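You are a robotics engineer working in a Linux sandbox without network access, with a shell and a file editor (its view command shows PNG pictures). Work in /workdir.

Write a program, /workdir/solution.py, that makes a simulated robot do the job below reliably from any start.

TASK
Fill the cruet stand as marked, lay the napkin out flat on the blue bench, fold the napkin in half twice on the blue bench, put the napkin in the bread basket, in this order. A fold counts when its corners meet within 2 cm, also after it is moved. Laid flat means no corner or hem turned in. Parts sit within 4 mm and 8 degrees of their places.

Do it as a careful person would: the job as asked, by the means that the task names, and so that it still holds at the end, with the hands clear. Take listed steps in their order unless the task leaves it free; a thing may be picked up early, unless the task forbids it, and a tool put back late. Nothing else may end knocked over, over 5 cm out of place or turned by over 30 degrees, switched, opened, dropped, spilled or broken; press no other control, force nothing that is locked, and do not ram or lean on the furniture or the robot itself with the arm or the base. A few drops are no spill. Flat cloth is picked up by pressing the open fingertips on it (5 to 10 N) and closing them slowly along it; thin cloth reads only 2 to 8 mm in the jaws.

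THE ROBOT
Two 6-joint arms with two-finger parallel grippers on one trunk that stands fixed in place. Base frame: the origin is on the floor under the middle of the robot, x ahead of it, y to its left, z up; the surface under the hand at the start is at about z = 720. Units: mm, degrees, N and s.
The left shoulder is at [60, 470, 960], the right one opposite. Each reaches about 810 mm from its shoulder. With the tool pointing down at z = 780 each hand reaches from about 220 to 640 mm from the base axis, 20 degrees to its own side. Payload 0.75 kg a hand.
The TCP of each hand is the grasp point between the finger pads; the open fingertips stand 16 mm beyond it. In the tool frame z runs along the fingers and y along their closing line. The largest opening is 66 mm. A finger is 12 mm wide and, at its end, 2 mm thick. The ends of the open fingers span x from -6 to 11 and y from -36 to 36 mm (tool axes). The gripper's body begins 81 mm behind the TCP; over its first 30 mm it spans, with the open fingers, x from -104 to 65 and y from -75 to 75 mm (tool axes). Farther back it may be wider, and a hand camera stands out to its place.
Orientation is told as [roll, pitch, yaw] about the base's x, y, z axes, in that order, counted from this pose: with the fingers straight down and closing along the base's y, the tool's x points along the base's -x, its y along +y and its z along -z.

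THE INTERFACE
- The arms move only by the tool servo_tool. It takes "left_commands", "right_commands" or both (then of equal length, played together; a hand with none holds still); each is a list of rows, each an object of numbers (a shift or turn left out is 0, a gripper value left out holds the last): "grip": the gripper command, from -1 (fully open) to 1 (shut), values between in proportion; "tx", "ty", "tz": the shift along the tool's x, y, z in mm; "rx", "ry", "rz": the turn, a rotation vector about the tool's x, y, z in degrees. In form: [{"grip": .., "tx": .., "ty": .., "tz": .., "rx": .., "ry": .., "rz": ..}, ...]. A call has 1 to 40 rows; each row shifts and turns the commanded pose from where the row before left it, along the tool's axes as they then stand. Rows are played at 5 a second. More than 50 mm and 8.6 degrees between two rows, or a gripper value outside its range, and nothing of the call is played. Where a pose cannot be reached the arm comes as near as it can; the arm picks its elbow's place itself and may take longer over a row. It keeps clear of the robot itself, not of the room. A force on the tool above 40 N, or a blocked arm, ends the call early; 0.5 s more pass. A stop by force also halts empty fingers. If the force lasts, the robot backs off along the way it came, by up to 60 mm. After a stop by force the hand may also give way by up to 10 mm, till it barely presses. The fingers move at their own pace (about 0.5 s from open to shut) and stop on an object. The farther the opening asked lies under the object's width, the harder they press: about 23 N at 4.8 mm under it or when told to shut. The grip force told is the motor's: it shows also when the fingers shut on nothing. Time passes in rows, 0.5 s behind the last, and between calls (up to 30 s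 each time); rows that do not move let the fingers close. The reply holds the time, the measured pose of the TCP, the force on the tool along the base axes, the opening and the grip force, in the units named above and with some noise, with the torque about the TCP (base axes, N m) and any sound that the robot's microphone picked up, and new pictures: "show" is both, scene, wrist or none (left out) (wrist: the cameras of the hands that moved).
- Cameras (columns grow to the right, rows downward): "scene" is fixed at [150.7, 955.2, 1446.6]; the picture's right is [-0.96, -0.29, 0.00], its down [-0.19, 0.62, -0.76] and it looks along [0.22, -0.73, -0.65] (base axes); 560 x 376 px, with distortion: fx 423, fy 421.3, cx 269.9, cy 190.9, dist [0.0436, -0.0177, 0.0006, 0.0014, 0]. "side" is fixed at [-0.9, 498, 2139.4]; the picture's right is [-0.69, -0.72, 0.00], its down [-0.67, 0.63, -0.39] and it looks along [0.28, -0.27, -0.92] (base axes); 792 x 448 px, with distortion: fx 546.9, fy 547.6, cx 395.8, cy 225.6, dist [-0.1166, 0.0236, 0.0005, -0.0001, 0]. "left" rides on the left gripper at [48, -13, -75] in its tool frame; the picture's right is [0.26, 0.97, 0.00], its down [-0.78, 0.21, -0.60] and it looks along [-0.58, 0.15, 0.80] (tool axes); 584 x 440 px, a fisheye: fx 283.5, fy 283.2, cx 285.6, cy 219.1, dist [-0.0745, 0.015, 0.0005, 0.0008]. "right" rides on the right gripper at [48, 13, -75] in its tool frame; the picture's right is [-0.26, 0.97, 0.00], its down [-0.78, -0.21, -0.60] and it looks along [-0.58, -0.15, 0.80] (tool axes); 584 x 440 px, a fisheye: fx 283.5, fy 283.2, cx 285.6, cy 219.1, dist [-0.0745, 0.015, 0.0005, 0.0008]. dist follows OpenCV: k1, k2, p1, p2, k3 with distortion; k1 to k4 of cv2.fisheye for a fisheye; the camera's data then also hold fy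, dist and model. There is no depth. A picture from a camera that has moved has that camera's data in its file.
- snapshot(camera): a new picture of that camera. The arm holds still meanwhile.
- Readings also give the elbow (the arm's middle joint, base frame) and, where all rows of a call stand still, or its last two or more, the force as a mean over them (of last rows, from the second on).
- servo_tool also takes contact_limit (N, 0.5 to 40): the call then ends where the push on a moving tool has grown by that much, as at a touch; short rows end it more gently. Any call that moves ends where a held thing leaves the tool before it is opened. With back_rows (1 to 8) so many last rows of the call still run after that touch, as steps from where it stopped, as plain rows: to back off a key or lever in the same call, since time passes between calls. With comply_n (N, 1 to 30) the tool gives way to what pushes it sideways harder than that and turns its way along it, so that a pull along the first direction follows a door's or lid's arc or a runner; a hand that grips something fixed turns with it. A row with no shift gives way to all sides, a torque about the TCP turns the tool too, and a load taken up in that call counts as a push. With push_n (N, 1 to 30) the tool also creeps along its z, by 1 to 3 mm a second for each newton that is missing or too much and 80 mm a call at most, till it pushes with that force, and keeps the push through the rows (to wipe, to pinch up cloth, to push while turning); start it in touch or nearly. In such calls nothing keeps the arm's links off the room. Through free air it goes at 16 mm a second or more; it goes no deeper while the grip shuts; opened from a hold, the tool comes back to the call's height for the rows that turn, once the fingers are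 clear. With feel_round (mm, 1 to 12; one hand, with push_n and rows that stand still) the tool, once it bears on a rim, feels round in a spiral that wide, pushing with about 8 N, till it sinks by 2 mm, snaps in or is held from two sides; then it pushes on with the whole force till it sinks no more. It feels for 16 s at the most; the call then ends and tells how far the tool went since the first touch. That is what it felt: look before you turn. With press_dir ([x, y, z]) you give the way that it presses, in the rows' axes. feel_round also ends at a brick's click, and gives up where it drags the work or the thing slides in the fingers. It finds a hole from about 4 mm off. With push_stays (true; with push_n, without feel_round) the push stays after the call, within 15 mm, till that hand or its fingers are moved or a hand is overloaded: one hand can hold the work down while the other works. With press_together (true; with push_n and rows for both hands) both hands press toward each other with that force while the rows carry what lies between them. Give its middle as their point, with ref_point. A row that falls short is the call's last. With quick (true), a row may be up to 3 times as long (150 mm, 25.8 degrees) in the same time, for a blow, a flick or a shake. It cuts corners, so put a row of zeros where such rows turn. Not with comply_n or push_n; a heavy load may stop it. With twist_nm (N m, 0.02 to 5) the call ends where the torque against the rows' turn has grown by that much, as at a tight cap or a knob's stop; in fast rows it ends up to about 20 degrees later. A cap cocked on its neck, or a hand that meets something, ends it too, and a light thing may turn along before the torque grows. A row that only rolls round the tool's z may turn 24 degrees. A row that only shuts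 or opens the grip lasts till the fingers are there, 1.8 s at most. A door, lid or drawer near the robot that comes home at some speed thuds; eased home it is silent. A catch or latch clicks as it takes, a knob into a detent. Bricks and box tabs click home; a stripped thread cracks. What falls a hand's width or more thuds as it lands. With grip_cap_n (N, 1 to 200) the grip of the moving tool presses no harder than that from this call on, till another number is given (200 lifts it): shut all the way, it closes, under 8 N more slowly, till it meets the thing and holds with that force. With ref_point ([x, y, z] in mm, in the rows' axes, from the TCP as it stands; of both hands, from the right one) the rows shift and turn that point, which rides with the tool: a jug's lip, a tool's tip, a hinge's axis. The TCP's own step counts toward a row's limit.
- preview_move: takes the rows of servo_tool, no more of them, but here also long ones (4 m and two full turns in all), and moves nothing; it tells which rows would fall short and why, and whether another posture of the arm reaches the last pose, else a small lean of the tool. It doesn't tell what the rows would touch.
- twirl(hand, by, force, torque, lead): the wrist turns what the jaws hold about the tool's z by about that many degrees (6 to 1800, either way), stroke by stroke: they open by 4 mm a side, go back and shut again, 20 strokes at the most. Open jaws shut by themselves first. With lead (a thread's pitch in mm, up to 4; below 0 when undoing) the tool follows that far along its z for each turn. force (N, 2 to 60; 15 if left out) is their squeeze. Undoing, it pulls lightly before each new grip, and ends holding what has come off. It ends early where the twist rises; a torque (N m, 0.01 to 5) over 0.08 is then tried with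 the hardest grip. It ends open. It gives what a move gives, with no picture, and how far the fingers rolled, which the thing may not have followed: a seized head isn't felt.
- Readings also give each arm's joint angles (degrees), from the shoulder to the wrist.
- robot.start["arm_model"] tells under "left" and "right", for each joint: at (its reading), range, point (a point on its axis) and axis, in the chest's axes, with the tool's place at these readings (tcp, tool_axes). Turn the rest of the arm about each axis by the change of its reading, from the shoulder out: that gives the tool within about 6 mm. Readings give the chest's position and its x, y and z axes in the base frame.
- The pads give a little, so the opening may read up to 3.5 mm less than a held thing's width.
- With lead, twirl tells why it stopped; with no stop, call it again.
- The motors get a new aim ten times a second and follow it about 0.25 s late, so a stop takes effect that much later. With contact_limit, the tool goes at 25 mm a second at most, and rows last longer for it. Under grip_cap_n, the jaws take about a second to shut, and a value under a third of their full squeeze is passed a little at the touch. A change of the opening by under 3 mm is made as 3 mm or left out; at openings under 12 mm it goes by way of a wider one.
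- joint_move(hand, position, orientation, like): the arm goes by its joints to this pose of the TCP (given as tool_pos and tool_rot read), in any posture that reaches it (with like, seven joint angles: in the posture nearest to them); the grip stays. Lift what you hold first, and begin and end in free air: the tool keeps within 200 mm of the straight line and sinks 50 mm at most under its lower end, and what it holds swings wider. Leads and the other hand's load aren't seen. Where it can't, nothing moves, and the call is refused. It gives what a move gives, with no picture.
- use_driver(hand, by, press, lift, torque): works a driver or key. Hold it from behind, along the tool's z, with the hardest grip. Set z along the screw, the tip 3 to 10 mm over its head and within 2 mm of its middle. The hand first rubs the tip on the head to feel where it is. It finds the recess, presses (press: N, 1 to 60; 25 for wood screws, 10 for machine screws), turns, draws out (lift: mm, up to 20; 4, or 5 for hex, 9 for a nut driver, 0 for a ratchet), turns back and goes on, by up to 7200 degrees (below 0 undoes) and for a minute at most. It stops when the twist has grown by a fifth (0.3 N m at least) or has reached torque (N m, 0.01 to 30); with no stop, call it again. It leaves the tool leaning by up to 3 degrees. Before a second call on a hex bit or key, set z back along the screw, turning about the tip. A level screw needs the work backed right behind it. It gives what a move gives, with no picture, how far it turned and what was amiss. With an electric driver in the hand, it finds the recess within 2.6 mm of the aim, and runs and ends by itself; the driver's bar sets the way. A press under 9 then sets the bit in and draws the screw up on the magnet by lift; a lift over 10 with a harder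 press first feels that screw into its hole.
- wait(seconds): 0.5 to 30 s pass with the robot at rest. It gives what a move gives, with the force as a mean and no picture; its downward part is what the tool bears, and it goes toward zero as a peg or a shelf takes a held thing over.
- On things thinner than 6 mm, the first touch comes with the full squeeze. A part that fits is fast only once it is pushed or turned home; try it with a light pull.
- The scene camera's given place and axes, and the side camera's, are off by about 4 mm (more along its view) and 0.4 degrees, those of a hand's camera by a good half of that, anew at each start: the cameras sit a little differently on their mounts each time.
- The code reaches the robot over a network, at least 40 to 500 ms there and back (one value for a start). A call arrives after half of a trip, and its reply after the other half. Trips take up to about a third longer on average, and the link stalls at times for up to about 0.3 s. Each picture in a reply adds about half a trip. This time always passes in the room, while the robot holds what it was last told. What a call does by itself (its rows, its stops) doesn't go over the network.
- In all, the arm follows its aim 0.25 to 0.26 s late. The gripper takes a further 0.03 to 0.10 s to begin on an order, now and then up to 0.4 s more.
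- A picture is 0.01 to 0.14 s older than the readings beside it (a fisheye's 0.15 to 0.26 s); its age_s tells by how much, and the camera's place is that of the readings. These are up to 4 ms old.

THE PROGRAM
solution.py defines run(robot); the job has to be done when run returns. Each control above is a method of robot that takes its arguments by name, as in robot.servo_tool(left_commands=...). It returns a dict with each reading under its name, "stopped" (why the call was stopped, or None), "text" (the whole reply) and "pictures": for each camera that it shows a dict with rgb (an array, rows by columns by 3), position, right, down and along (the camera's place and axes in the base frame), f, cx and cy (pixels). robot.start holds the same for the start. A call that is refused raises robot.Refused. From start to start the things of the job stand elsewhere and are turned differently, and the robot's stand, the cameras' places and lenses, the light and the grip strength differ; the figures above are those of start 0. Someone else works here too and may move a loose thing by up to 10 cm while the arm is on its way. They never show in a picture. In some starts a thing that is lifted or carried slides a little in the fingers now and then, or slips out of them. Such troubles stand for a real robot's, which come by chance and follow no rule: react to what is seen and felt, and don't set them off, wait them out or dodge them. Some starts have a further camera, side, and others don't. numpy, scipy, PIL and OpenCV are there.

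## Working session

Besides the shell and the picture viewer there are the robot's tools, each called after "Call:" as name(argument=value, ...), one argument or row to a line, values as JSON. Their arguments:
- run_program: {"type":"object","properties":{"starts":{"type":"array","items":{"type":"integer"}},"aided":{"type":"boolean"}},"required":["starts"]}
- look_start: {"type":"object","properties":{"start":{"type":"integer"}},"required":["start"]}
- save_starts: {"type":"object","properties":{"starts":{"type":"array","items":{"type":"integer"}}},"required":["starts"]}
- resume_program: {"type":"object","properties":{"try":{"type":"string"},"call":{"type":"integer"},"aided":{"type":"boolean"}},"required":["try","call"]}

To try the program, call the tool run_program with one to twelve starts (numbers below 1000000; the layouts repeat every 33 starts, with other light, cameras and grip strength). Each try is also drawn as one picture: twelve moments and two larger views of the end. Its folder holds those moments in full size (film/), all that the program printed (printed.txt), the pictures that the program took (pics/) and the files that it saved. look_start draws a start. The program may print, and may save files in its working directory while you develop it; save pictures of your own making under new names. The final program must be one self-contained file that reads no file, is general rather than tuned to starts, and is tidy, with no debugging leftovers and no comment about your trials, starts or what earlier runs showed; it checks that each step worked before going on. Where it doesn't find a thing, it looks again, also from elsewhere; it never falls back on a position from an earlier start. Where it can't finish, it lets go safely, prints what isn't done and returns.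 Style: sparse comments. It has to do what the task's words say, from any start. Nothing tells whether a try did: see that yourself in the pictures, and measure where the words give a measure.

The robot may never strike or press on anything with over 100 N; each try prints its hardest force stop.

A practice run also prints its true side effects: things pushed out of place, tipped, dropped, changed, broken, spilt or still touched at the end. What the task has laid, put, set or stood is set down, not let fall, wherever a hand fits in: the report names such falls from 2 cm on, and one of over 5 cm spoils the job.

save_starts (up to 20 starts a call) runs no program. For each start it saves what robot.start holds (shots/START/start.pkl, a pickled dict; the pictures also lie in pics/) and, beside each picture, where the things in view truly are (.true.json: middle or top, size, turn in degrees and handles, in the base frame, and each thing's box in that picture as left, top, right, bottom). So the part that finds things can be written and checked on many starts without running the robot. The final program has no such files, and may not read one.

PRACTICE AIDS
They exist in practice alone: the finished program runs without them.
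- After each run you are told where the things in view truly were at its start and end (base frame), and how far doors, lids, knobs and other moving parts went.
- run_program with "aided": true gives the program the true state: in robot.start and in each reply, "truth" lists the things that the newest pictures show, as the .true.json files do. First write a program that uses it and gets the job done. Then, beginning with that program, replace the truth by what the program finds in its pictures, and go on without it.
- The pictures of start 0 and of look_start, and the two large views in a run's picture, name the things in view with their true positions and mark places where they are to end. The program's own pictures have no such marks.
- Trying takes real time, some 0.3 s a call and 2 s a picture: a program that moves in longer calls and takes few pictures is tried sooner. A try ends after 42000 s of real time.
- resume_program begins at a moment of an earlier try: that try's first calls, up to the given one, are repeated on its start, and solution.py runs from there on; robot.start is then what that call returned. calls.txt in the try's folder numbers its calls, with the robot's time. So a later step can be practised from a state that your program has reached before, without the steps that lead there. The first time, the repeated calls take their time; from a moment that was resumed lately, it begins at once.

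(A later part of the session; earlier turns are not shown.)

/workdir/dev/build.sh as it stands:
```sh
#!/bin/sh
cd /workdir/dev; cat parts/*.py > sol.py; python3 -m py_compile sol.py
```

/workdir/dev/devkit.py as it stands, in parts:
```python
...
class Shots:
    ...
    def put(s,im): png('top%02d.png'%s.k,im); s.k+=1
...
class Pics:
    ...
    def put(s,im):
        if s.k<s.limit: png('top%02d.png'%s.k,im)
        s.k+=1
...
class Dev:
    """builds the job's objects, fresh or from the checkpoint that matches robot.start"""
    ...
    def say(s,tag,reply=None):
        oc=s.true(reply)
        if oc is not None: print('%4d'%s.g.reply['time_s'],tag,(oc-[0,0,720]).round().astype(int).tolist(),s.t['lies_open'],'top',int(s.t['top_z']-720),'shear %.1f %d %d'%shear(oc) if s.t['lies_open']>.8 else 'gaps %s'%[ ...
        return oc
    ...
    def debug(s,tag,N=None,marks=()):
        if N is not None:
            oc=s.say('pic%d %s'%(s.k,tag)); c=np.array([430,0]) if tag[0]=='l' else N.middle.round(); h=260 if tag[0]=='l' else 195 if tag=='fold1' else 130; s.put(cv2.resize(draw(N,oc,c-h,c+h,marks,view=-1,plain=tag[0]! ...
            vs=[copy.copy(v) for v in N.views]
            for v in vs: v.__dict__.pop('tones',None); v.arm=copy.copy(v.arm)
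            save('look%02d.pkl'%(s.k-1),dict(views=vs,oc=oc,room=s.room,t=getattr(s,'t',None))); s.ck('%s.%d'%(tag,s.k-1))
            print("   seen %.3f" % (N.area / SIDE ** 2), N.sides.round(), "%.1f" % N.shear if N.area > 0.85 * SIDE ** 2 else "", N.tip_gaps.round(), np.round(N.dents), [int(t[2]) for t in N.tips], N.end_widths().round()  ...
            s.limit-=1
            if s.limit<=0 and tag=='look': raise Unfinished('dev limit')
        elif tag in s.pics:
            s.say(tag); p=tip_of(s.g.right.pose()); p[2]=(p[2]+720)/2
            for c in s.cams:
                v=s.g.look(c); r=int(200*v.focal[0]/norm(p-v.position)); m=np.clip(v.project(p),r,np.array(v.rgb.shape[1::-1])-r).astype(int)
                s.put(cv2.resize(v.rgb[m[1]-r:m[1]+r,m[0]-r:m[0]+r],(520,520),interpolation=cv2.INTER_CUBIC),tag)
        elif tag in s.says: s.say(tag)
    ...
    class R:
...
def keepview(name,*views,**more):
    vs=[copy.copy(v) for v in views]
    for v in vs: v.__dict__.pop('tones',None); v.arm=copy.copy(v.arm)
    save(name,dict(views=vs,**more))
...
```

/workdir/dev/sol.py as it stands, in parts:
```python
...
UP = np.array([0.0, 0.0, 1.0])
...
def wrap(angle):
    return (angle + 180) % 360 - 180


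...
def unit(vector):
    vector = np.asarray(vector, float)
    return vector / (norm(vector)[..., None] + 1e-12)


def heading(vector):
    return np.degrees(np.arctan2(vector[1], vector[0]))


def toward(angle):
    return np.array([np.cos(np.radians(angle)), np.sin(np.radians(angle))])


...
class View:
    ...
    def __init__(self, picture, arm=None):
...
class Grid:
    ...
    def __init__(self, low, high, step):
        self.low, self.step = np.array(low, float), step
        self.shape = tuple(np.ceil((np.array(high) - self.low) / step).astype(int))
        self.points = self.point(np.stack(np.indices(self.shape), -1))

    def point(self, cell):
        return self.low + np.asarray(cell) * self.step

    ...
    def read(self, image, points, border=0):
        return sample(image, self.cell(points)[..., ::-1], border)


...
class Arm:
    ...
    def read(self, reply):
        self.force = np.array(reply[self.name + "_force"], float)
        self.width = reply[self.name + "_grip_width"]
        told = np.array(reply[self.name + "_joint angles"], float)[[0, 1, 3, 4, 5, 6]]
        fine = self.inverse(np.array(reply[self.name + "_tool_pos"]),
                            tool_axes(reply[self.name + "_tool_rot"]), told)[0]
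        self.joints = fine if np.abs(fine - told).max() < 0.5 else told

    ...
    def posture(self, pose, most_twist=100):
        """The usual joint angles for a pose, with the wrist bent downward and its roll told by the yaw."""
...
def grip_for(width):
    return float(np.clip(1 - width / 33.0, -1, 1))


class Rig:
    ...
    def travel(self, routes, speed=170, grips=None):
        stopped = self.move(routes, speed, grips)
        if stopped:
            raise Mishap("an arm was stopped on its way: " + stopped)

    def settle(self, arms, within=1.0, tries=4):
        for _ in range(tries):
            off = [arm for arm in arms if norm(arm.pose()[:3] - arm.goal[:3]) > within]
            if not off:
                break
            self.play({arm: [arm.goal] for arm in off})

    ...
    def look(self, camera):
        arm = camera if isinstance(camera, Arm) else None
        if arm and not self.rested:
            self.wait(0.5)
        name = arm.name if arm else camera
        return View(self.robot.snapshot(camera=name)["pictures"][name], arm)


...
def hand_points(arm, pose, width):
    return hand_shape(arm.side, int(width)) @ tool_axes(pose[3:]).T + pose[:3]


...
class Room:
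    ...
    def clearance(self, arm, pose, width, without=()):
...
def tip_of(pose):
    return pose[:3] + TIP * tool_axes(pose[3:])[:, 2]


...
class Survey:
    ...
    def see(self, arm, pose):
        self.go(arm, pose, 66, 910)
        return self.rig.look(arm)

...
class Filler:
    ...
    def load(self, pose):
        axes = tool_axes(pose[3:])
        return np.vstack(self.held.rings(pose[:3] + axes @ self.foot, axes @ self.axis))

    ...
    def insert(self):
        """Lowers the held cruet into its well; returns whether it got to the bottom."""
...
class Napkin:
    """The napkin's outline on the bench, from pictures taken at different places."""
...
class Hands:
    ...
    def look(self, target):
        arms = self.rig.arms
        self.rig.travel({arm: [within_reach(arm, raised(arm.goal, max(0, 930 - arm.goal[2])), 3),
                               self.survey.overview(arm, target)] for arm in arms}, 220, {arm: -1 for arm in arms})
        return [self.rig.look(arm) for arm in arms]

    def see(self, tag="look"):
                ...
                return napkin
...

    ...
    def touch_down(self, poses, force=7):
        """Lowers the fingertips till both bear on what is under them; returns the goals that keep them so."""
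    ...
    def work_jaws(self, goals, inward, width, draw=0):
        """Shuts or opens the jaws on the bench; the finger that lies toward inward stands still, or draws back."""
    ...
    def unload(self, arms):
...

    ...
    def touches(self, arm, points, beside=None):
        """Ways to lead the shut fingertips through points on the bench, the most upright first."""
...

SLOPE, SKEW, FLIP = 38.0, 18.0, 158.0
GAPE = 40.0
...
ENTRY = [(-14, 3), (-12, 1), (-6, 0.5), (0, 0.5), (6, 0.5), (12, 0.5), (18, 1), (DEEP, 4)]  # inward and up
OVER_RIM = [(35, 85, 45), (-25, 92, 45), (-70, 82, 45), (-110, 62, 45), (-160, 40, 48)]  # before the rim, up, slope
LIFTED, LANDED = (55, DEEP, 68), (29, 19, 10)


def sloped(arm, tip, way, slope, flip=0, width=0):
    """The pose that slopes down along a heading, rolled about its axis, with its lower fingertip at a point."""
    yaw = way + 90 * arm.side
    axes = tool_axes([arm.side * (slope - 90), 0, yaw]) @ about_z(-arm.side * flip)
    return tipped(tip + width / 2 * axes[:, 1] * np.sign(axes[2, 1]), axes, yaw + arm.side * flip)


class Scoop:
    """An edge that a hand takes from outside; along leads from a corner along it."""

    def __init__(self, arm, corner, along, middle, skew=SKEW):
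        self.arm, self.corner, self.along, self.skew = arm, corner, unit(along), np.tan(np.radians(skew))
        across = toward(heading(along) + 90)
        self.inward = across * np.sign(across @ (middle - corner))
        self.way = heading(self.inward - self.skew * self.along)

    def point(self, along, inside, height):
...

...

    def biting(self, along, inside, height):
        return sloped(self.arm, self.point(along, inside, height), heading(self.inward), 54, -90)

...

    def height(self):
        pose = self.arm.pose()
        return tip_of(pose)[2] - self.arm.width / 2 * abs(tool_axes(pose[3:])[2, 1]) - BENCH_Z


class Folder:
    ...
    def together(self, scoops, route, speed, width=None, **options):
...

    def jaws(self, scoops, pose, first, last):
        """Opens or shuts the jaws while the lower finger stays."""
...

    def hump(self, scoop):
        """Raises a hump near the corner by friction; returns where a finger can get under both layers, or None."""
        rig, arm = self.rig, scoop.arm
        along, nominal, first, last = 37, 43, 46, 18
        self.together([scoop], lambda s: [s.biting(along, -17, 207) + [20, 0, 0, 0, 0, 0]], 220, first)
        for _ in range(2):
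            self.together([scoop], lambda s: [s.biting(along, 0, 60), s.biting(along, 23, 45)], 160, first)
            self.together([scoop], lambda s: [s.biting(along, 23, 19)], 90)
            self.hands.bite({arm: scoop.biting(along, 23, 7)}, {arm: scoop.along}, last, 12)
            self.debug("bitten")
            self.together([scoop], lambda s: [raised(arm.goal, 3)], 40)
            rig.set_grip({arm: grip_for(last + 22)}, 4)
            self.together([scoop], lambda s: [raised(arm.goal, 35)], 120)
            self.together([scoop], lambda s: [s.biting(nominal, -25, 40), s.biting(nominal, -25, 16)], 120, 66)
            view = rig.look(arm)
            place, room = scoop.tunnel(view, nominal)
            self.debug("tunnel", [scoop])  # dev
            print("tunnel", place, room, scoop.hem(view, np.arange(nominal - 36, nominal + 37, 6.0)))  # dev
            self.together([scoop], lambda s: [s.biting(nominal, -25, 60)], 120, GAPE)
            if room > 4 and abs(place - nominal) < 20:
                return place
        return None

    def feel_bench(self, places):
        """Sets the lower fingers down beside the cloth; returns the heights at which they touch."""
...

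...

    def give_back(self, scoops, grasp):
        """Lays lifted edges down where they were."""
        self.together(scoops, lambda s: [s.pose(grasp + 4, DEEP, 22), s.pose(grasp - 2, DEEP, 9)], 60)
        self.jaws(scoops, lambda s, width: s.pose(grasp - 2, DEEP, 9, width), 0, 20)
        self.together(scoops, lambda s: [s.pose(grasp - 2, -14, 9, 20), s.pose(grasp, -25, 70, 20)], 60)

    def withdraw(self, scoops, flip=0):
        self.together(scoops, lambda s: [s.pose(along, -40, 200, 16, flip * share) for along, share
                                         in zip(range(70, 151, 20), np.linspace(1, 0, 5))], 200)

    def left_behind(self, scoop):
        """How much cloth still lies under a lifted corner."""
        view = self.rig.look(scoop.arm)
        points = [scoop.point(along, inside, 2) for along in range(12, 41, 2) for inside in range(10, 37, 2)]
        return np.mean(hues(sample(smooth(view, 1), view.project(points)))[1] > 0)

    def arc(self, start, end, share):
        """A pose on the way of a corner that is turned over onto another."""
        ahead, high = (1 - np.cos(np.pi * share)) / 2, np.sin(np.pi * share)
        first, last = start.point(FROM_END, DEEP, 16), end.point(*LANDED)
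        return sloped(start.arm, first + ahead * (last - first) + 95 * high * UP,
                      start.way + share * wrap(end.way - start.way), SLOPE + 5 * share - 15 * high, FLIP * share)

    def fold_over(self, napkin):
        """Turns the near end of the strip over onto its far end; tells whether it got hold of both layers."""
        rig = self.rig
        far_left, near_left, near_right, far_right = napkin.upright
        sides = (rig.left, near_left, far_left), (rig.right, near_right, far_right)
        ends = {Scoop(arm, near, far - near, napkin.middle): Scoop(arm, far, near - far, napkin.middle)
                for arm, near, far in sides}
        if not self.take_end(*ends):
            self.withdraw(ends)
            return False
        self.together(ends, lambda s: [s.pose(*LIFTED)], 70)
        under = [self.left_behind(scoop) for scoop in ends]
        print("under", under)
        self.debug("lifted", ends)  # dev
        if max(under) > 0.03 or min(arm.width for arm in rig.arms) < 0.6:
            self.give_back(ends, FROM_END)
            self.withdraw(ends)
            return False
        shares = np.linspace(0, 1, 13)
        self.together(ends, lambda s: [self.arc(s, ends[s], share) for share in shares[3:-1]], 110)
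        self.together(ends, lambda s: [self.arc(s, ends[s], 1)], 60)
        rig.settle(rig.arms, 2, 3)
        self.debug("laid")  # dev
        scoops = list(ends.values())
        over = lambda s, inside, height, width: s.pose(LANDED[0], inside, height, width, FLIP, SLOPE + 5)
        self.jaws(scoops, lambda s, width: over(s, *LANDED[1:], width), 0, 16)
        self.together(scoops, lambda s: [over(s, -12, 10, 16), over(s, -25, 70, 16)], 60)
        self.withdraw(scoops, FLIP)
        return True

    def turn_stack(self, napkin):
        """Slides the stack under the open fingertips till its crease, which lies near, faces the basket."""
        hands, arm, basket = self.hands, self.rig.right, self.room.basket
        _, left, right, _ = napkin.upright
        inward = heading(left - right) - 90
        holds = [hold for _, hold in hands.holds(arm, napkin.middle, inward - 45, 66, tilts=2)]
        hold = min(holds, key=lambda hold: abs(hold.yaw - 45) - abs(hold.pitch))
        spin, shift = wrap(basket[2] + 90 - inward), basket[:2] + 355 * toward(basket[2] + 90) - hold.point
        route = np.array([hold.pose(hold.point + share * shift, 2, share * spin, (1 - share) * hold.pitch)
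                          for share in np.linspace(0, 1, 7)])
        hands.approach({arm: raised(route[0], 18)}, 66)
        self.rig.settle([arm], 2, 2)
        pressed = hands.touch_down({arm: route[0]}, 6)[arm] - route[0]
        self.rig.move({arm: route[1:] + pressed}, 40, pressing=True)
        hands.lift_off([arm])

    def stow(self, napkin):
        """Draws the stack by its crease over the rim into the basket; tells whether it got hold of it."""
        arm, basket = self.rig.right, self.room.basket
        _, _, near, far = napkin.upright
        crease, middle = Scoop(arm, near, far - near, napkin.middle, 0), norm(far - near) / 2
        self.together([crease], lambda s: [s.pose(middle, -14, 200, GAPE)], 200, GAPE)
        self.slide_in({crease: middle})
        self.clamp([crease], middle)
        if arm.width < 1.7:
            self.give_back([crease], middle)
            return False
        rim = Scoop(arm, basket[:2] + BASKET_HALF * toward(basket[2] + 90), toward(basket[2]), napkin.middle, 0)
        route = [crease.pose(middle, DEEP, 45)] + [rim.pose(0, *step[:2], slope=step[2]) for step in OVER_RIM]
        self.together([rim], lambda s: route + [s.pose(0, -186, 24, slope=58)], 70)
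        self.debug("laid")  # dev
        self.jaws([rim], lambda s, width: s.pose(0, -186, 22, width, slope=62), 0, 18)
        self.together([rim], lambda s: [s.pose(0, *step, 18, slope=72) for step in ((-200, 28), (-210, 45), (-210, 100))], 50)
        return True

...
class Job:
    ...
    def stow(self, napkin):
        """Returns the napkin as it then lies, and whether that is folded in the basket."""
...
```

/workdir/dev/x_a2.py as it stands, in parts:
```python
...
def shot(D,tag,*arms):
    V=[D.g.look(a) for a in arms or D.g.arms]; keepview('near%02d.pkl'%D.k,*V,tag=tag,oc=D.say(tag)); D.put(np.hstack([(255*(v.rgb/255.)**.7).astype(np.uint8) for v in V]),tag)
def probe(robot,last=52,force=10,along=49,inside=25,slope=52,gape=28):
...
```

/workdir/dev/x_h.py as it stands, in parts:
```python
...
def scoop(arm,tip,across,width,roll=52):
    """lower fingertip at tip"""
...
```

Call:
resume_program(
  try="121_start34",
  call=519,
  aided=true,
)

```text
start 34: the program ran to its end; ended at 850 s after 105 calls; force stops 0; side effects: none; picture: runs/124_start34/film.png
truly, at the start (base frame, mm): cruet stand middle [269.0, 304.0, 798.0], turned -81.0 degrees; oil flask middle [443.0, 280.0, 783.0], turned -5.0 degrees; vinegar flask middle [529.0, 405.0, 783.0], turned 166.0 degrees; salt shaker middle [552.0, 35.0, 752.0], turned 97.0 degrees; pepper shaker middle [425.0, 163.0, 752.0], turned -55.0 degrees; toothpick pot middle [415.0, 430.0, 753.0], turned -29.0 degrees; napkin middle [404.0, -35.0, 739.0], its own corners [[337.0, -41.0, 721.0], [445.0, -125.0, 722.0], [393.0, 58.0, 746.0], [335.0, 75.0, 721.0]], 20% lying open; blue bench top [440.0, -40.0, 720.0], turned -90.0 degrees; bread basket top [355.0, -360.0, 726.0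], turned -90.0 degrees; bread basket middle [355.0, -360.0, 735.0], turned -90.0 degrees
truly, at the end (base frame, mm): cruet stand middle [323.0, 342.0, 798.0], turned -81.0 degrees; oil flask middle [343.0, 389.0, 791.0], turned -12.0 degrees; vinegar flask middle [357.0, 303.0, 791.0], turned -98.0 degrees; salt shaker middle [278.0, 391.0, 760.0], turned 81.0 degrees; pepper shaker middle [296.0, 280.0, 760.0], turned -26.0 degrees; toothpick pot middle [288.0, 336.0, 761.0], turned 32.0 degrees; napkin middle [498.0, 6.0, 726.0], its own corners [[551.0, -38.0, 760.0], [590.0, -59.0, 721.0], [576.0, -62.0, 722.0], [578.0, -64.0, 721.0]], 24% lying open; blue bench top [440.0, -40.0, 720.0], turned -90.0 degrees; bread basket top [383.0, -370.0, 726.0], turned -89.0 degrees; bread basket middle [383.0, -370.0, 735.0], turned -89.0 degrees
 737 pic0 fold1 [[253, -88, 1], [258, -92, 3], [588, -58, 7], [587, -62, 7]] 0.48 top 24 gaps [6, 4]
   seen 0.481 [334. 156. 337. 156.]  [3. 3. 2. 7.] [6. 4.] [16, 14, 21, 17] [157. 157.]
reach (array([ 39.9,  42.1, 115.7,  96.3,  44.7, -60.5]), np.float64(3.7044891416796304)) (array([ 30.4,  62.6,  61.5,  57.9,  46.6, 149.4]), np.float64(7.447350349406207))
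 750 down [[255, -91, 1], [260, -95, 4], [588, -58, 7], [587, -62, 7]] 0.47 top 24 gaps [6, 4]
51.5 [304.4 -66.8 726.8] [308.8 -63.2 720. ]
 753 arched [[264, -93, 3], [268, -96, 3], [582, -61, 6], [581, -64, 7]] 0.46 top 24 gaps [4, 3]
floor 0.010474701862108304
 766 under [[268, -92, 9], [271, -92, 15], [582, -61, 7], [581, -65, 7]] 0.45 top 32 gaps [6, 4]
clamp 2.2 [309.5 -63.7 728.5] [308.9 -64.2 728. ]
 772 clamped [[278, -94, 4], [277, -94, 9], [580, -63, 6], [579, -67, 7]] 0.45 top 24 gaps [5, 4]
 779 let [[270, -92, 5], [270, -92, 8], [580, -63, 6], [579, -67, 7]] 0.45 top 25 gaps [3, 4]
clamp [1.7]
 804 lifted [[287, -91, 68], [286, -87, 70], [580, -63, 6], [579, -67, 7]] 0.42 top 82 gaps [4, 4]
[np.float64(0.0), np.float64(0.0)]
 818 over [[562, -50, 67], [582, -55, 37], [581, -63, 5], [580, -67, 6]] 0.23 top 67 gaps [36, 66, 33, 65, 33, 4]
 821 laid [[545, -36, 43], [580, -60, 16], [579, -66, 5], [581, -67, 5]] 0.23 top 43 gaps [50, 59, 12, 60, 13, 2]
 827 left off [[544, -36, 42], [580, -61, 16], [579, -66, 7], [580, -67, 6]] 0.23 top 42 gaps [50, 57, 10, 59, 11, 1]
 832 right off [[554, -42, 40], [593, -63, 1], [579, -66, 2], [581, -68, 1]] 0.24 top 40 gaps [59, 51, 14, 54, 13, 2]
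 847 pic9 fold2 [[554, -42, 40], [593, -63, 1], [579, -66, 2], [581, -68, 1]] 0.24 top 40 gaps [59, 51, 14, 54, 13, 2]
   seen 0.242 [170. 153. 165. 164.]  [4. 7. 5. 5.] [6. 5.] [14, 20, 12, 17]
```

```bash
cd /workdir/dev; cat > pairs.py <<'E'
"""pairs.py cols scale RUN:k,k : both wrist views"""
import sys,cv2,numpy as np
cols=int(sys.argv[1]); sc=float(sys.argv[2]); ims=[]
for a in sys.argv[3:]:
    r,ks=a.split(':')
    ims+=[cv2.resize(im,(int(1168*sc),int(440*sc)),interpolation=cv2.INTER_AREA) for k in ks.split(',') for im in [cv2.imread('/workdir/runs/%s/top%02d.png'%(r,int(k)))] if im is not None]
ims+=[ims[0]*0]*(-len(ims)%cols)
cv2.imwrite('/workdir/dev/o.png',np.vstack([np.hstack(ims[k:k+cols]) for k in range(0,len(ims),cols)]))
E
python3 pairs.py 2 .62 124_start34:1,2,3,4,5,6,7,8
```

```text
(no output)
```

View /workdir/dev/o.png

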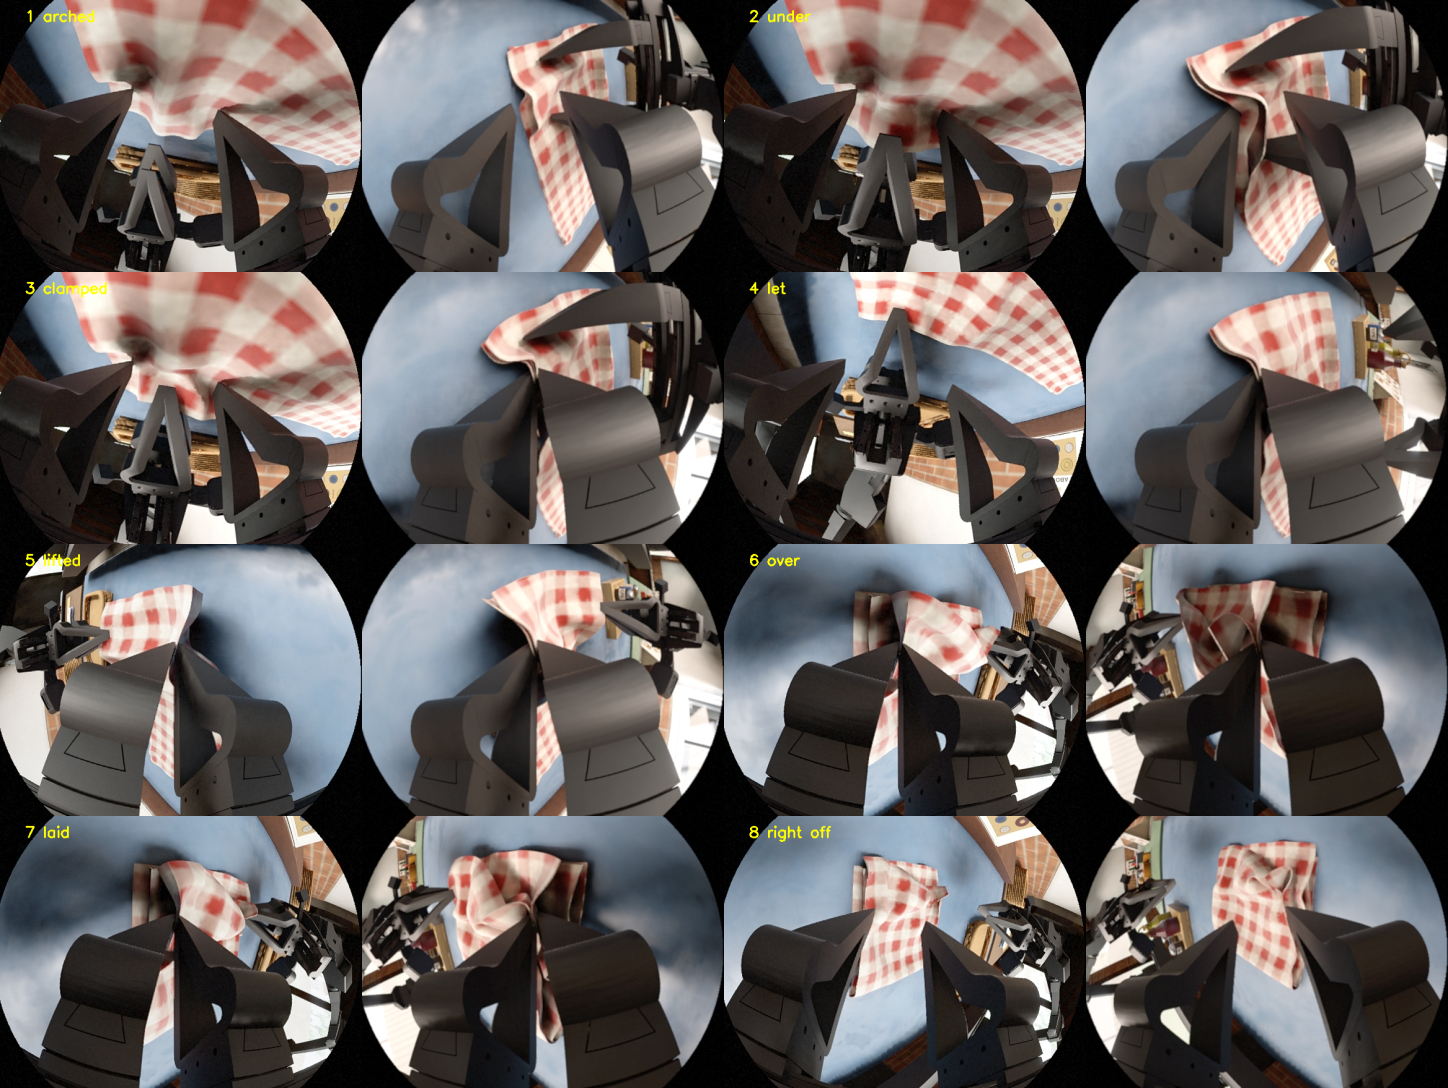

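```bash
cd /workdir/dev; cp -r parts parts_120; python3 - <<'E'
import re
p='/workdir/dev/parts/75_scoop.py'; s=open(p).read()
def cut(a,b,new=''):
    global s
    i=s.index(a); j=s.index(b,i); s=s[:i]+new+s[j:]
cut('SLOPE, SKEW','ENTRY =','''SLOPE, FLIP = 38.0, 165.0
DEEP, FROM_END = 24.0, 24.0
ARCH, GATHER = 49.0, 14.0
''')
cut('LIFTED, LANDED','\n\ndef sloped')
cut('    def __init__(self, arm, corner','    def point(','''    def __init__(self, arm, corner, along, middle, skew=0, gape=40):
        self.arm, self.corner, self.along, self.gape = arm, corner, unit(along), gape
        across = toward(heading(along) + 90)
        self.inward, self.skew = across * np.sign(across @ (middle - corner)), np.tan(np.radians(skew))
        self.way = heading(self.inward - self.skew * self.along)

''')
cut('    def biting(','    def height(')
cut('    def hump(','    def give_back(','''    def feel_bench(self, scoop, along):
        """Sets the lower finger down beside the cloth; returns the height at which it touches."""
        self.together([scoop], lambda s: [s.pose(along, -16, height, s.gape) for height in (20, 5)], 120, scoop.gape)
        self.rig.settle([scoop.arm], 1.5, 3)
        self.together([scoop], lambda s: [s.pose(along, -16, -4, s.gape)], 20, pressing=True)
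        return scoop.height()

    def slide_in(self, scoop, along):
        """Leads the lower finger under the cloth, just clear of the bench; returns the bench's height."""
        floor = self.feel_bench(scoop, along)
        for inside, height in ENTRY:
            pose = scoop.pose(along - scoop.skew * (inside + 14) / 2, inside, floor + height, scoop.gape)
            self.together([scoop], lambda s: [pose], 40, pressing=True)
        return floor

    def clamp(self, scoop, along, height=16):
        self.together([scoop], lambda s: [s.pose(along, DEEP, height, s.gape)], 50)
        self.rig.settle([scoop.arm], 2, 2)
        self.jaws([scoop], lambda s, width: s.pose(along, DEEP, height, width), scoop.gape, 0)
        print("clamp", scoop.arm.width)
        self.debug("clamped", [scoop])

    def take_hems(self, scoop):
        """Clamps the strip's open corner. The other hand holds the hems up in an arch for it, then pins them."""
        rig, hands, other = self.rig, self.hands, self.rig.other(scoop.arm)
        over = lambda along, up: sloped(other, scoop.point(along, 25 + max(0, up - 14) / 2, up), heading(-scoop.inward), 52, -90)
        place = ARCH + GATHER / 4
        rig.travel({scoop.arm: [scoop.pose(place, inside, up, 0, -45, 46) for inside, up in ((-70, 200), (-24, 65))],
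                    other: [over(ARCH, 180), over(ARCH, 50)]}, 220, {scoop.arm: grip_for(scoop.gape), other: -1})
        rig.travel({other: [over(ARCH, 14)]}, 90)
        rig.settle([other], 1.5, 3)
        hands.work_jaws(hands.touch_down({other: over(ARCH, 6)}, 10), {other: scoop.along}, 66 - GATHER)
        self.debug("arched", [scoop])
        floor = self.slide_in(scoop, place)
        hands.unload([other])
        rig.travel({other: [over(place, 50)]}, 90)
        rig.travel({other: [over(place + 50, 50), over(place + 50, 14)]}, 90, {other: 1})
        hands.touch_down({other: over(place + 50, 6)}, 4)
        self.debug("pinned", [scoop])
        self.clamp(scoop, FROM_END, floor + 7)
        hands.unload([other])
        rig.travel({other: [over(place + 50, 80)]})

    def take_crease(self, scoop):
        self.together([scoop], lambda s: [s.pose(FROM_END + 10, -16, 80, 0, -45, 46)], 150, scoop.gape)
        self.slide_in(scoop, FROM_END + 10)
        self.clamp(scoop, FROM_END)

''')
cut('    def give_back(','    def left_behind(','''    def give_back(self, scoops, grasp):
        """Lays lifted edges down where they were."""
        self.together(scoops, lambda s: [s.pose(grasp + 4, DEEP, 22), s.pose(grasp - 2, DEEP, 9)], 60)
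        self.jaws(scoops, lambda s, width: s.pose(grasp - 2, DEEP, 9, width), 0, 28)
        self.together(scoops, lambda s: [s.pose(grasp - 2, -14, 9, 28), s.pose(grasp, -25, 70, 28)], 60)

    def let_go(self, scoop, along, inside, height):
        """Lays a corner down that has been turned over, and draws the finger out from under it."""
        over = lambda inside, height, width: scoop.pose(along, inside, height, width, FLIP, SLOPE + 5)
        self.together([scoop], lambda s: [over(inside, height, 0)], 60)
        self.rig.settle([scoop.arm], 1.5, 3)
        self.debug("laid")
        self.jaws([scoop], lambda s, width: over(inside, height, width), 0, 30)
        self.together([scoop], lambda s: [over(-14, height, 30), over(-25, 70, 30)], 60)

    def withdraw(self, scoops, flip=0):
        self.together(scoops, lambda s: [s.pose(along, -40, 200, 16, flip * share) for along, share
                                         in zip(range(70, 151, 20), np.linspace(1, 0, 5))], 200)

''')
s=s.replace('end.point(*LANDED)','end.point(FROM_END + 6, 20, 30)')
cut('        sides = (rig.left','    def turn_stack','''        sides = (rig.left, near_left, far_left, 18, 40), (rig.right, near_right, far_right, 8, 28)
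        ends = {Scoop(arm, near, far - near, napkin.middle, *how): Scoop(arm, far, near - far, napkin.middle, *how)
                for arm, near, far, *how in sides}
        creased, open_ = ends
        self.take_hems(open_)
        self.take_crease(creased)
        self.together(ends, lambda s: [s.pose(FROM_END + 28, DEEP, 68)], 70)
        under = [self.left_behind(scoop) for scoop in ends]
        print("under", under)
        self.debug("lifted", ends)
        if max(under) > 0.03 or min(arm.width for arm in rig.arms) < 0.6:
            self.give_back(ends, FROM_END)
            self.withdraw(ends)
            return False
        self.together(ends, lambda s: [self.arc(s, ends[s], share) for share in np.linspace(0.25, 1, 10)], 110)
        rig.settle(rig.arms, 2, 2)
        self.debug("over", ends.values())
        self.let_go(ends[creased], FROM_END + 3, 19, 22)
        self.let_go(ends[open_], FROM_END + 3, 19, 12)
        self.withdraw(list(ends.values()), FLIP)
        return True

''')
s=s.replace('napkin.middle, 0), norm','napkin.middle), norm').replace('napkin.middle, 0)\n','napkin.middle)\n')
s=s.replace('''[s.pose(middle, -14, 200, GAPE)], 200, GAPE)
        self.slide_in({crease: middle})
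        self.clamp([crease], middle)''','''[s.pose(middle, -14, 200, s.gape)], 200, crease.gape)
        self.slide_in(crease, middle)
        self.clamp(crease, middle)''')
open(p,'w').write(s)
E
./build.sh; grep -n "GAPE\|SKEW\|LANDED\|LIFTED" sol.py; cat > x_a3.py <<'E'
from x_a2 import *
def hooks(D,tags=('arched','pinned','clamped','lifted','over')):
    def debug(tag,scoops=()):
        if tag in tags:
            V=[D.g.look(a) for a in D.g.arms]; ks=[copy.copy(s) for s in scoops]
            for k in ks: k.arm=copy.copy(k.arm)
            keepview('near%02d.pkl'%D.k,*V,tag=tag,oc=D.say('pic%d %s'%(D.k,tag)),scoops=ks); D.put(np.hstack([(255*(v.rgb/255.)**.7).astype(np.uint8) for v in V]),tag)
        else: D.say(tag)
    D.K.debug=debug
def second(robot,stow=False):
    D=Dev(robot); hooks(D); N=D.H.see('fold1'); ok=D.K.fold_over(N); N=D.H.see('fold2' if ok else 'fold1')
    if ok and stow: print(D.J.stow(N)[1])
E
cat > /workdir/solution.py <<'E'
import sys; sys.path.insert(0,'/workdir/dev')
from x_a3 import *
def run(robot): second(robot)
E
cat > h5.py <<'E'
from devkit import *
d=pickle.load(open(glob.glob('/workdir/runs/121_start34/ck_*fold1.3.pkl')[0],'rb')); L,R=d['arms']; room=d['room']; e=pickle.load(open('/workdir/runs/121_start34/look03.pkl','rb')); N=Napkin(e['views'],e['room'])
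fl,nl,nr,fr=N.upright; scoop=Scoop(R,nr,fr-nr,N.middle,8,28)
over = lambda along, up: sloped(L, scoop.point(along, 25 + max(0, up - 14) / 2, up), heading(-scoop.inward), 52, -90)
for a,u,w in ((52,6,52),(52,50,52),(70,50,30),(102,50,0),(102,14,0),(102,6,0)):
    print(a,u,[cKDTree(hand_points(L,over(a,u),w)).query(hand_points(R,scoop.pose(b,24,5,28),28))[0].min().round() for b in (50,24)],L.posture(over(a,u)))
print(L.posture(over(49,180)),L.posture(Scoop(L,fl,nl-fl,N.middle,18).pose(27,19,22,0,FLIP,43)),R.posture(Scoop(R,fr,nr-fr,N.middle,8).pose(27,19,12,0,FLIP,43)))
E
python3 h5.py
```

```text
52 6 [np.float64(11.0), np.float64(2.0)] (array([ 60.2,  47.9,  89.3,  61.7,  19.5, -78.6]), np.float64(7.474926482062468))
52 50 [np.float64(15.0), np.float64(10.0)] (array([ 59.3,  39.8,  95.1,  55.8,  21.2, -73.1]), np.float64(9.189796600364279))
70 50 [np.float64(10.0), np.float64(19.0)] (array([ 57.2,  40.9,  92.7,  53.7,  23.1, -72.3]), np.float64(11.079555898126447))
102 50 [np.float64(36.0), np.float64(58.0)] (array([ 53.8,  43.1,  88. ,  50. ,  26.6, -70.9]), np.float64(14.577989073460234))
102 14 [np.float64(26.0), np.float64(31.0)] (array([ 54.9,  50.1,  82.3,  51.9,  25.2, -72.1]), np.float64(13.183532109908075))
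102 6 [np.float64(20.0), np.float64(27.0)] (array([ 54.9,  51.1,  82. ,  53.4,  24.7, -73.8]), np.float64(12.744555509078257))
(array([ 55.4,  15.8, 106.8,  36.9,  31.7, -55.2]), np.float64(19.659150207093777)) (array([ 31.3,  53.6,  78.4,  72.9,  29. , 159.7]), np.float64(15.304277681992204)) (array([ 29.7,  65.6,  54.5,  54.9,  47.7, 161.7]), np.float64(4.4289195546393785))
```

```bash
cd /workdir/dev; sed -i 's/over(place, 50)/over(place, 58)/; s/over(place + 50, 50)/over(place + 50, 58)/' parts/75_scoop.py; ./build.sh
```

```text
(no output)
```

Call:
resume_program(
  try="121_start34",
  call=519,
  aided=true,
)

```text
start 34: the program ran to its end; ended at 854 s after 96 calls; force stops 0; side effects: none; picture: runs/125_start34/film.png
truly, at the start (base frame, mm): cruet stand middle [269.0, 304.0, 798.0], turned -81.0 degrees; oil flask middle [443.0, 280.0, 783.0], turned -5.0 degrees; vinegar flask middle [529.0, 405.0, 783.0], turned 166.0 degrees; salt shaker middle [552.0, 35.0, 752.0], turned 97.0 degrees; pepper shaker middle [425.0, 163.0, 752.0], turned -55.0 degrees; toothpick pot middle [415.0, 430.0, 753.0], turned -29.0 degrees; napkin middle [404.0, -35.0, 739.0], its own corners [[337.0, -41.0, 721.0], [445.0, -125.0, 722.0], [393.0, 58.0, 746.0], [335.0, 75.0, 721.0]], 20% lying open; blue bench top [440.0, -40.0, 720.0], turned -90.0 degrees; bread basket top [355.0, -360.0, 726.0], turned -90.0 degrees; bread basket middle [355.0, -360.0, 735.0], turned -90.0 degrees
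truly, at the end (base frame, mm): cruet stand middle [323.0, 342.0, 798.0], turned -81.0 degrees; oil flask middle [343.0, 389.0, 791.0], turned -12.0 degrees; vinegar flask middle [357.0, 303.0, 791.0], turned -98.0 degrees; salt shaker middle [278.0, 391.0, 760.0], turned 81.0 degrees; pepper shaker middle [296.0, 280.0, 760.0], turned -26.0 degrees; toothpick pot middle [288.0, 336.0, 761.0], turned 32.0 degrees; napkin middle [495.0, 2.0, 725.0], its own corners [[579.0, -71.0, 727.0], [576.0, -76.0, 721.0], [583.0, -58.0, 723.0], [584.0, -60.0, 722.0]], 25% lying open; blue bench top [440.0, -40.0, 720.0], turned -90.0 degrees; bread basket top [383.0, -370.0, 726.0], turned -89.0 degrees; bread basket middle [383.0, -370.0, 735.0], turned -89.0 degrees
 737 pic0 fold1 [[253, -88, 1], [258, -92, 3], [588, -58, 7], [587, -62, 7]] 0.48 top 24 gaps [6, 4]
   seen 0.481 [334. 156. 338. 156.]  [4. 3. 2. 7.] [6. 4.] [15, 14, 21, 17] [157. 157.]
 750 pic1 arched [[262, -93, 1], [266, -96, 3], [584, -59, 6], [584, -63, 7]] 0.47 top 24 gaps [5, 4]
 770 pic2 pinned [[275, -89, 8], [271, -91, 18], [582, -62, 6], [581, -66, 7]] 0.46 top 28 gaps [10, 4]
clamp 2.0
 776 pic3 clamped [[255, -82, 14], [266, -95, 26], [582, -62, 6], [581, -66, 7]] 0.47 top 26 gaps [20, 4]
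clamp 1.7
 799 pic4 clamped [[254, -83, 13], [264, -96, 25], [582, -62, 6], [582, -66, 7]] 0.46 top 25 gaps [19, 4]
under [np.float64(0.0), np.float64(0.0)]
 803 pic5 lifted [[286, -81, 77], [296, -92, 90], [583, -62, 6], [583, -65, 6]] 0.43 top 90 gaps [19, 2]
 819 pic6 over [[577, -51, 45], [560, -67, 53], [585, -61, 5], [585, -64, 6]] 0.24 top 53 gaps [24, 42, 54, 41, 53, 3]
 823 laid [[575, -50, 46], [558, -66, 53], [585, -61, 5], [585, -64, 6]] 0.24 top 53 gaps [24, 43, 55, 43, 54, 3]
OFF left 826.0 [545.4  69.7 763.5  46.   10.9 192.5] [ 6.2  6.1 -2.  -0.3  0.1  0.7] 10 left joints allow a turn about the tool's z of: [340.0, -10.0]
 832 laid [[581, -53, 26], [564, -69, 34], [584, -62, 7], [586, -63, 7]] 0.24 top 34 gaps [24, 21, 34, 22, 35, 2]
 850 pic7 fold2 [[582, -75, 7], [579, -80, 1], [586, -62, 3], [587, -64, 2]] 0.25 top 27 gaps [8, 14, 19, 13, 17, 2]
   seen 0.254 [168. 171. 168. 161.]  [ 4.  7. 10.  4.] [8. 8.] [13, 21, 17, 17]
```

```bash
cd /workdir/dev; python3 pairs.py 2 .62 125_start34:1,2,3,4,5,6
```

```text
(no output)
```

View /workdir/dev/o.png

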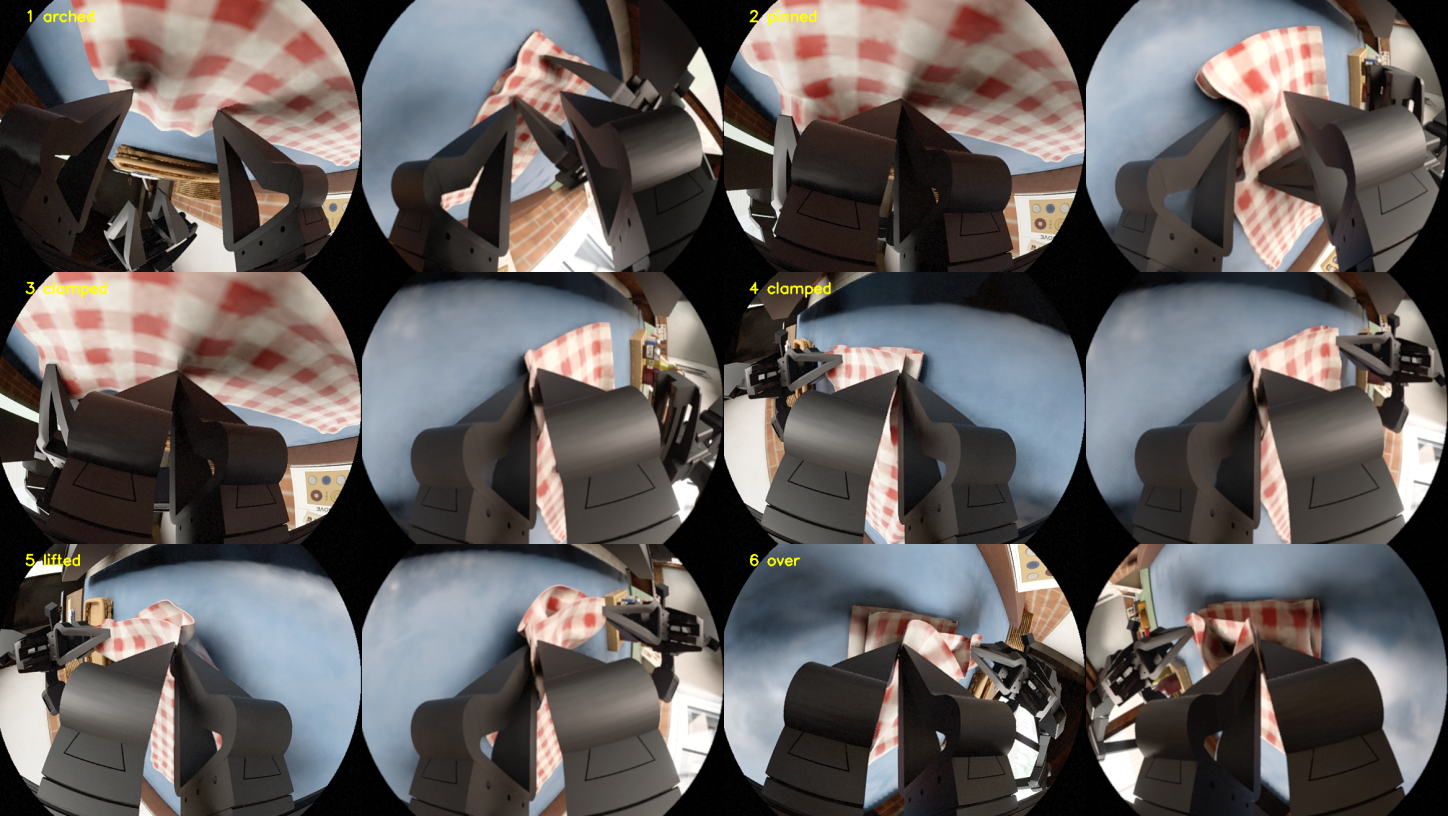

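```bash
cd /workdir/dev; cat > ed.py <<'E'
class Ed:
    def __init__(s,name):
        import glob; s.p=glob.glob('/workdir/dev/parts/%s*.py'%name)[0]; s.s=open(s.p).read()
    def cut(s,a,b,new=''):
        i=s.s.index(a); j=s.s.index(b,i) if b else len(s.s); s.s=s.s[:i]+new+s.s[j:]; open(s.p,'w').write(s.s)
    def rep(s,a,b,n=1):
        assert s.s.count(a)==n,(a,s.s.count(a)); s.s=s.s.replace(a,b); open(s.p,'w').write(s.s)
E
python3 - <<'E'
from ed import Ed
e=Ed('75')
e.rep('DEEP, FROM_END = 24.0, 24.0\nARCH, GATHER = 49.0, 14.0','DEEP, FROM_END = 24.0, 42.0\nARCH, GATHER = 58.0, 12.0')
e.cut('    def take_hems','    def give_back','''    def take_hems(self, scoop):
        """Clamps the strip's open corner, while the other hand holds the hems up in an arch."""
        rig, hands, other = self.rig, self.hands, self.rig.other(scoop.arm)
        over = lambda inside, up: sloped(other, scoop.point(FROM_END, inside, up), heading(-scoop.inward), 52, -90)
        rig.travel({scoop.arm: [scoop.pose(FROM_END, inside, up, 0, -45, 46) for inside, up in ((-70, 200), (-24, 65))],
                    other: [over(100, 180), over(45, 50)]}, 220, {scoop.arm: grip_for(scoop.gape), other: grip_for(ARCH)})
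        rig.travel({other: [over(25, 14)]}, 90)
        rig.settle([other], 1.5, 3)
        hands.work_jaws(hands.touch_down({other: over(25, 6)}, 10), {other: 1.6 * scoop.along}, ARCH - GATHER)
        place = (tip_of(other.pose())[:2] - scoop.corner) @ scoop.along
        print("place", place)
        self.clamp(scoop, place, self.slide_in(scoop, place) + 6)
        hands.unload([other])
        rig.travel({other: [over(60, 80)]}, 120)

    def take_crease(self, scoop):
        self.together([scoop], lambda s: [s.pose(FROM_END, -16, 80, 0, -45, 46)], 150, scoop.gape)
        self.slide_in(scoop, FROM_END)
        self.clamp(scoop, FROM_END - 6)

''')
e.rep('''        floor = self.feel_bench(scoop, along)
''','''        floor = self.feel_bench(scoop, along)
        self.debug("arched", [scoop])
''')
e.cut('        first, last = start.point(','    def fold_over','''        grasp, level = (FROM_END - 6, 15) if start.arm.side > 0 else (FROM_END, 30)
        first, last = start.point(grasp, DEEP, 16), end.point(grasp + 6, 20, 30)
        return sloped(start.arm, first + ahead * (last - first) + 92 * high * UP,
                      start.way + share * wrap(end.way - start.way), SLOPE + 5 * share - level * high, FLIP * share)

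''')
e.rep('far_right, 8, 28)','far_right, 5, 28)')
e.rep('''ends[creased], FROM_END + 3, 19, 22''','ends[creased], FROM_END - 3, 19, 22')
e.rep('''ends[open_], FROM_END + 3, 19, 12''','ends[open_], FROM_END + 3, 22, 12')
e=Ed('70')
e.rep('shift = closing * np.sign(closing[:2] @ inward[arm]) * (','shift = closing * (closing[:2] @ inward[arm]) * (')
E
./build.sh; cat > h5.py <<'E'
from devkit import *
d=pickle.load(open(glob.glob('/workdir/runs/121_start34/ck_*fold1.3.pkl')[0],'rb')); L,R=d['arms']; room=d['room']; e=pickle.load(open('/workdir/runs/121_start34/look03.pkl','rb')); N=Napkin(e['views'],e['room'])
fl,nl,nr,fr=N.upright; a=Scoop(R,nr,fr-nr,N.middle,5,28); b=Scoop(R,fr,nr-fr,N.middle,5,28); print(R.side)
for s in np.linspace(.25,1,10):
    p=Folder.arc(None,a,b,s); print(R.posture(p,170),room.clearance(R,p,0).round(),(hand_points(R,p,0)[:,2].min()-720).round())
E
python3 h5.py
```

```text
-1
(array([ 35.9,  41.1, 115.9, 105.9,  62.8, -24.6]), np.float64(28.922716694647306)) 20.0 23.0
(array([ 33.5,  42.4, 111.8, 105.2,  66.5,  -8.6]), np.float64(27.592432172933286)) 16.0 16.0
(array([ 31.4,  44.2, 106.4, 103.8,  68.3,   8.7]), np.float64(25.836338573650778)) 14.0 14.0
(array([ 29.7,  46.3,  99.9, 101.6,  68.1,  26.9]), np.float64(23.736935527172193)) 17.0 17.0
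(array([28.3, 48.6, 92.9, 98.3, 66.3, 46.1]), np.float64(21.38169483189853)) 17.0 19.0
(array([27.4, 51.1, 85.5, 93.4, 63.1, 66.3]), np.float64(18.873478646101404)) 13.0 20.0
(array([27. , 53.7, 78.3, 86.8, 59.1, 87.5]), np.float64(16.321744984717157)) 15.0 26.0
(array([ 27.4,  56.2,  71.6,  78.1,  55. , 110. ]), np.float64(13.828721201455835)) 29.0 36.0
(array([ 28.5,  58.5,  65.7,  67.6,  51.4, 133.7]), np.float64(11.48738496797273)) 39.0 39.0
(array([ 30.2,  60.6,  61.2,  55.9,  48.6, 158.3]), np.float64(9.401408556441652)) 32.0 27.0
```

Call:
resume_program(
  try="121_start34",
  call=519,
  aided=true,
)

```text
start 34: the program ran to its end; ended at 821 s after 78 calls; force stops 0; side effects: none; picture: runs/126_start34/film.png
truly, at the start (base frame, mm): cruet stand middle [269.0, 304.0, 798.0], turned -81.0 degrees; oil flask middle [443.0, 280.0, 783.0], turned -5.0 degrees; vinegar flask middle [529.0, 405.0, 783.0], turned 166.0 degrees; salt shaker middle [552.0, 35.0, 752.0], turned 97.0 degrees; pepper shaker middle [425.0, 163.0, 752.0], turned -55.0 degrees; toothpick pot middle [415.0, 430.0, 753.0], turned -29.0 degrees; napkin middle [404.0, -35.0, 739.0], its own corners [[337.0, -41.0, 721.0], [445.0, -125.0, 722.0], [393.0, 58.0, 746.0], [335.0, 75.0, 721.0]], 20% lying open; blue bench top [440.0, -40.0, 720.0], turned -90.0 degrees; bread basket top [355.0, -360.0, 726.0], turned -90.0 degrees; bread basket middle [355.0, -360.0, 735.0], turned -90.0 degrees
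truly, at the end (base frame, mm): cruet stand middle [323.0, 342.0, 798.0], turned -81.0 degrees; oil flask middle [343.0, 389.0, 791.0], turned -12.0 degrees; vinegar flask middle [357.0, 303.0, 791.0], turned -98.0 degrees; salt shaker middle [278.0, 391.0, 760.0], turned 81.0 degrees; pepper shaker middle [296.0, 280.0, 760.0], turned -26.0 degrees; toothpick pot middle [288.0, 336.0, 761.0], turned 32.0 degrees; napkin middle [407.0, -2.0, 724.0], its own corners [[254.0, -93.0, 721.0], [263.0, -104.0, 728.0], [578.0, -59.0, 726.0], [577.0, -63.0, 727.0]], 47% lying open; blue bench top [440.0, -40.0, 720.0], turned -90.0 degrees; bread basket top [383.0, -370.0, 726.0], turned -89.0 degrees; bread basket middle [383.0, -370.0, 735.0], turned -89.0 degrees
 737 pic0 fold1 [[253, -88, 1], [258, -92, 3], [588, -58, 7], [587, -62, 7]] 0.48 top 24 gaps [6, 4]
   seen 0.481 [334. 156. 338. 156.]  [4. 3. 2. 7.] [6. 4.] [15, 14, 21, 17] [157. 157.]
place 46.20909183360488
 755 pic1 arched [[266, -91, 4], [267, -94, 5], [583, -60, 6], [582, -64, 7]] 0.46 top 24 gaps [3, 4]
clamp 1.7
 770 pic2 clamped [[277, -90, 3], [269, -91, 8], [581, -63, 6], [580, -67, 7]] 0.45 top 25 gaps [9, 4]
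 784 pic3 arched [[271, -92, 4], [262, -92, 11], [581, -63, 6], [580, -67, 7]] 0.45 top 25 gaps [11, 4]
clamp 0.0
 798 pic4 clamped [[271, -92, 1], [261, -93, 9], [581, -63, 6], [580, -67, 7]] 0.45 top 25 gaps [12, 4]
under [np.float64(0.7952380952380952), np.float64(0.919047619047619)]
 803 pic5 lifted [[270, -97, 1], [293, -93, 74], [581, -63, 6], [580, -67, 7]] 0.45 top 86 gaps [76, 4]
 818 pic6 fold1 [[257, -95, 1], [266, -106, 8], [581, -63, 6], [580, -67, 7]] 0.47 top 24 gaps [15, 4]
   seen 0.476 [322. 155. 338. 159.]  [2. 0. 4. 7.] [4. 5.] [22, 14, 21, 14] [163. 157.]
```

```bash
cd /workdir/dev; python3 pairs.py 2 .62 126_start34:1,2,3,4,5,6
```

```text
(no output)
```

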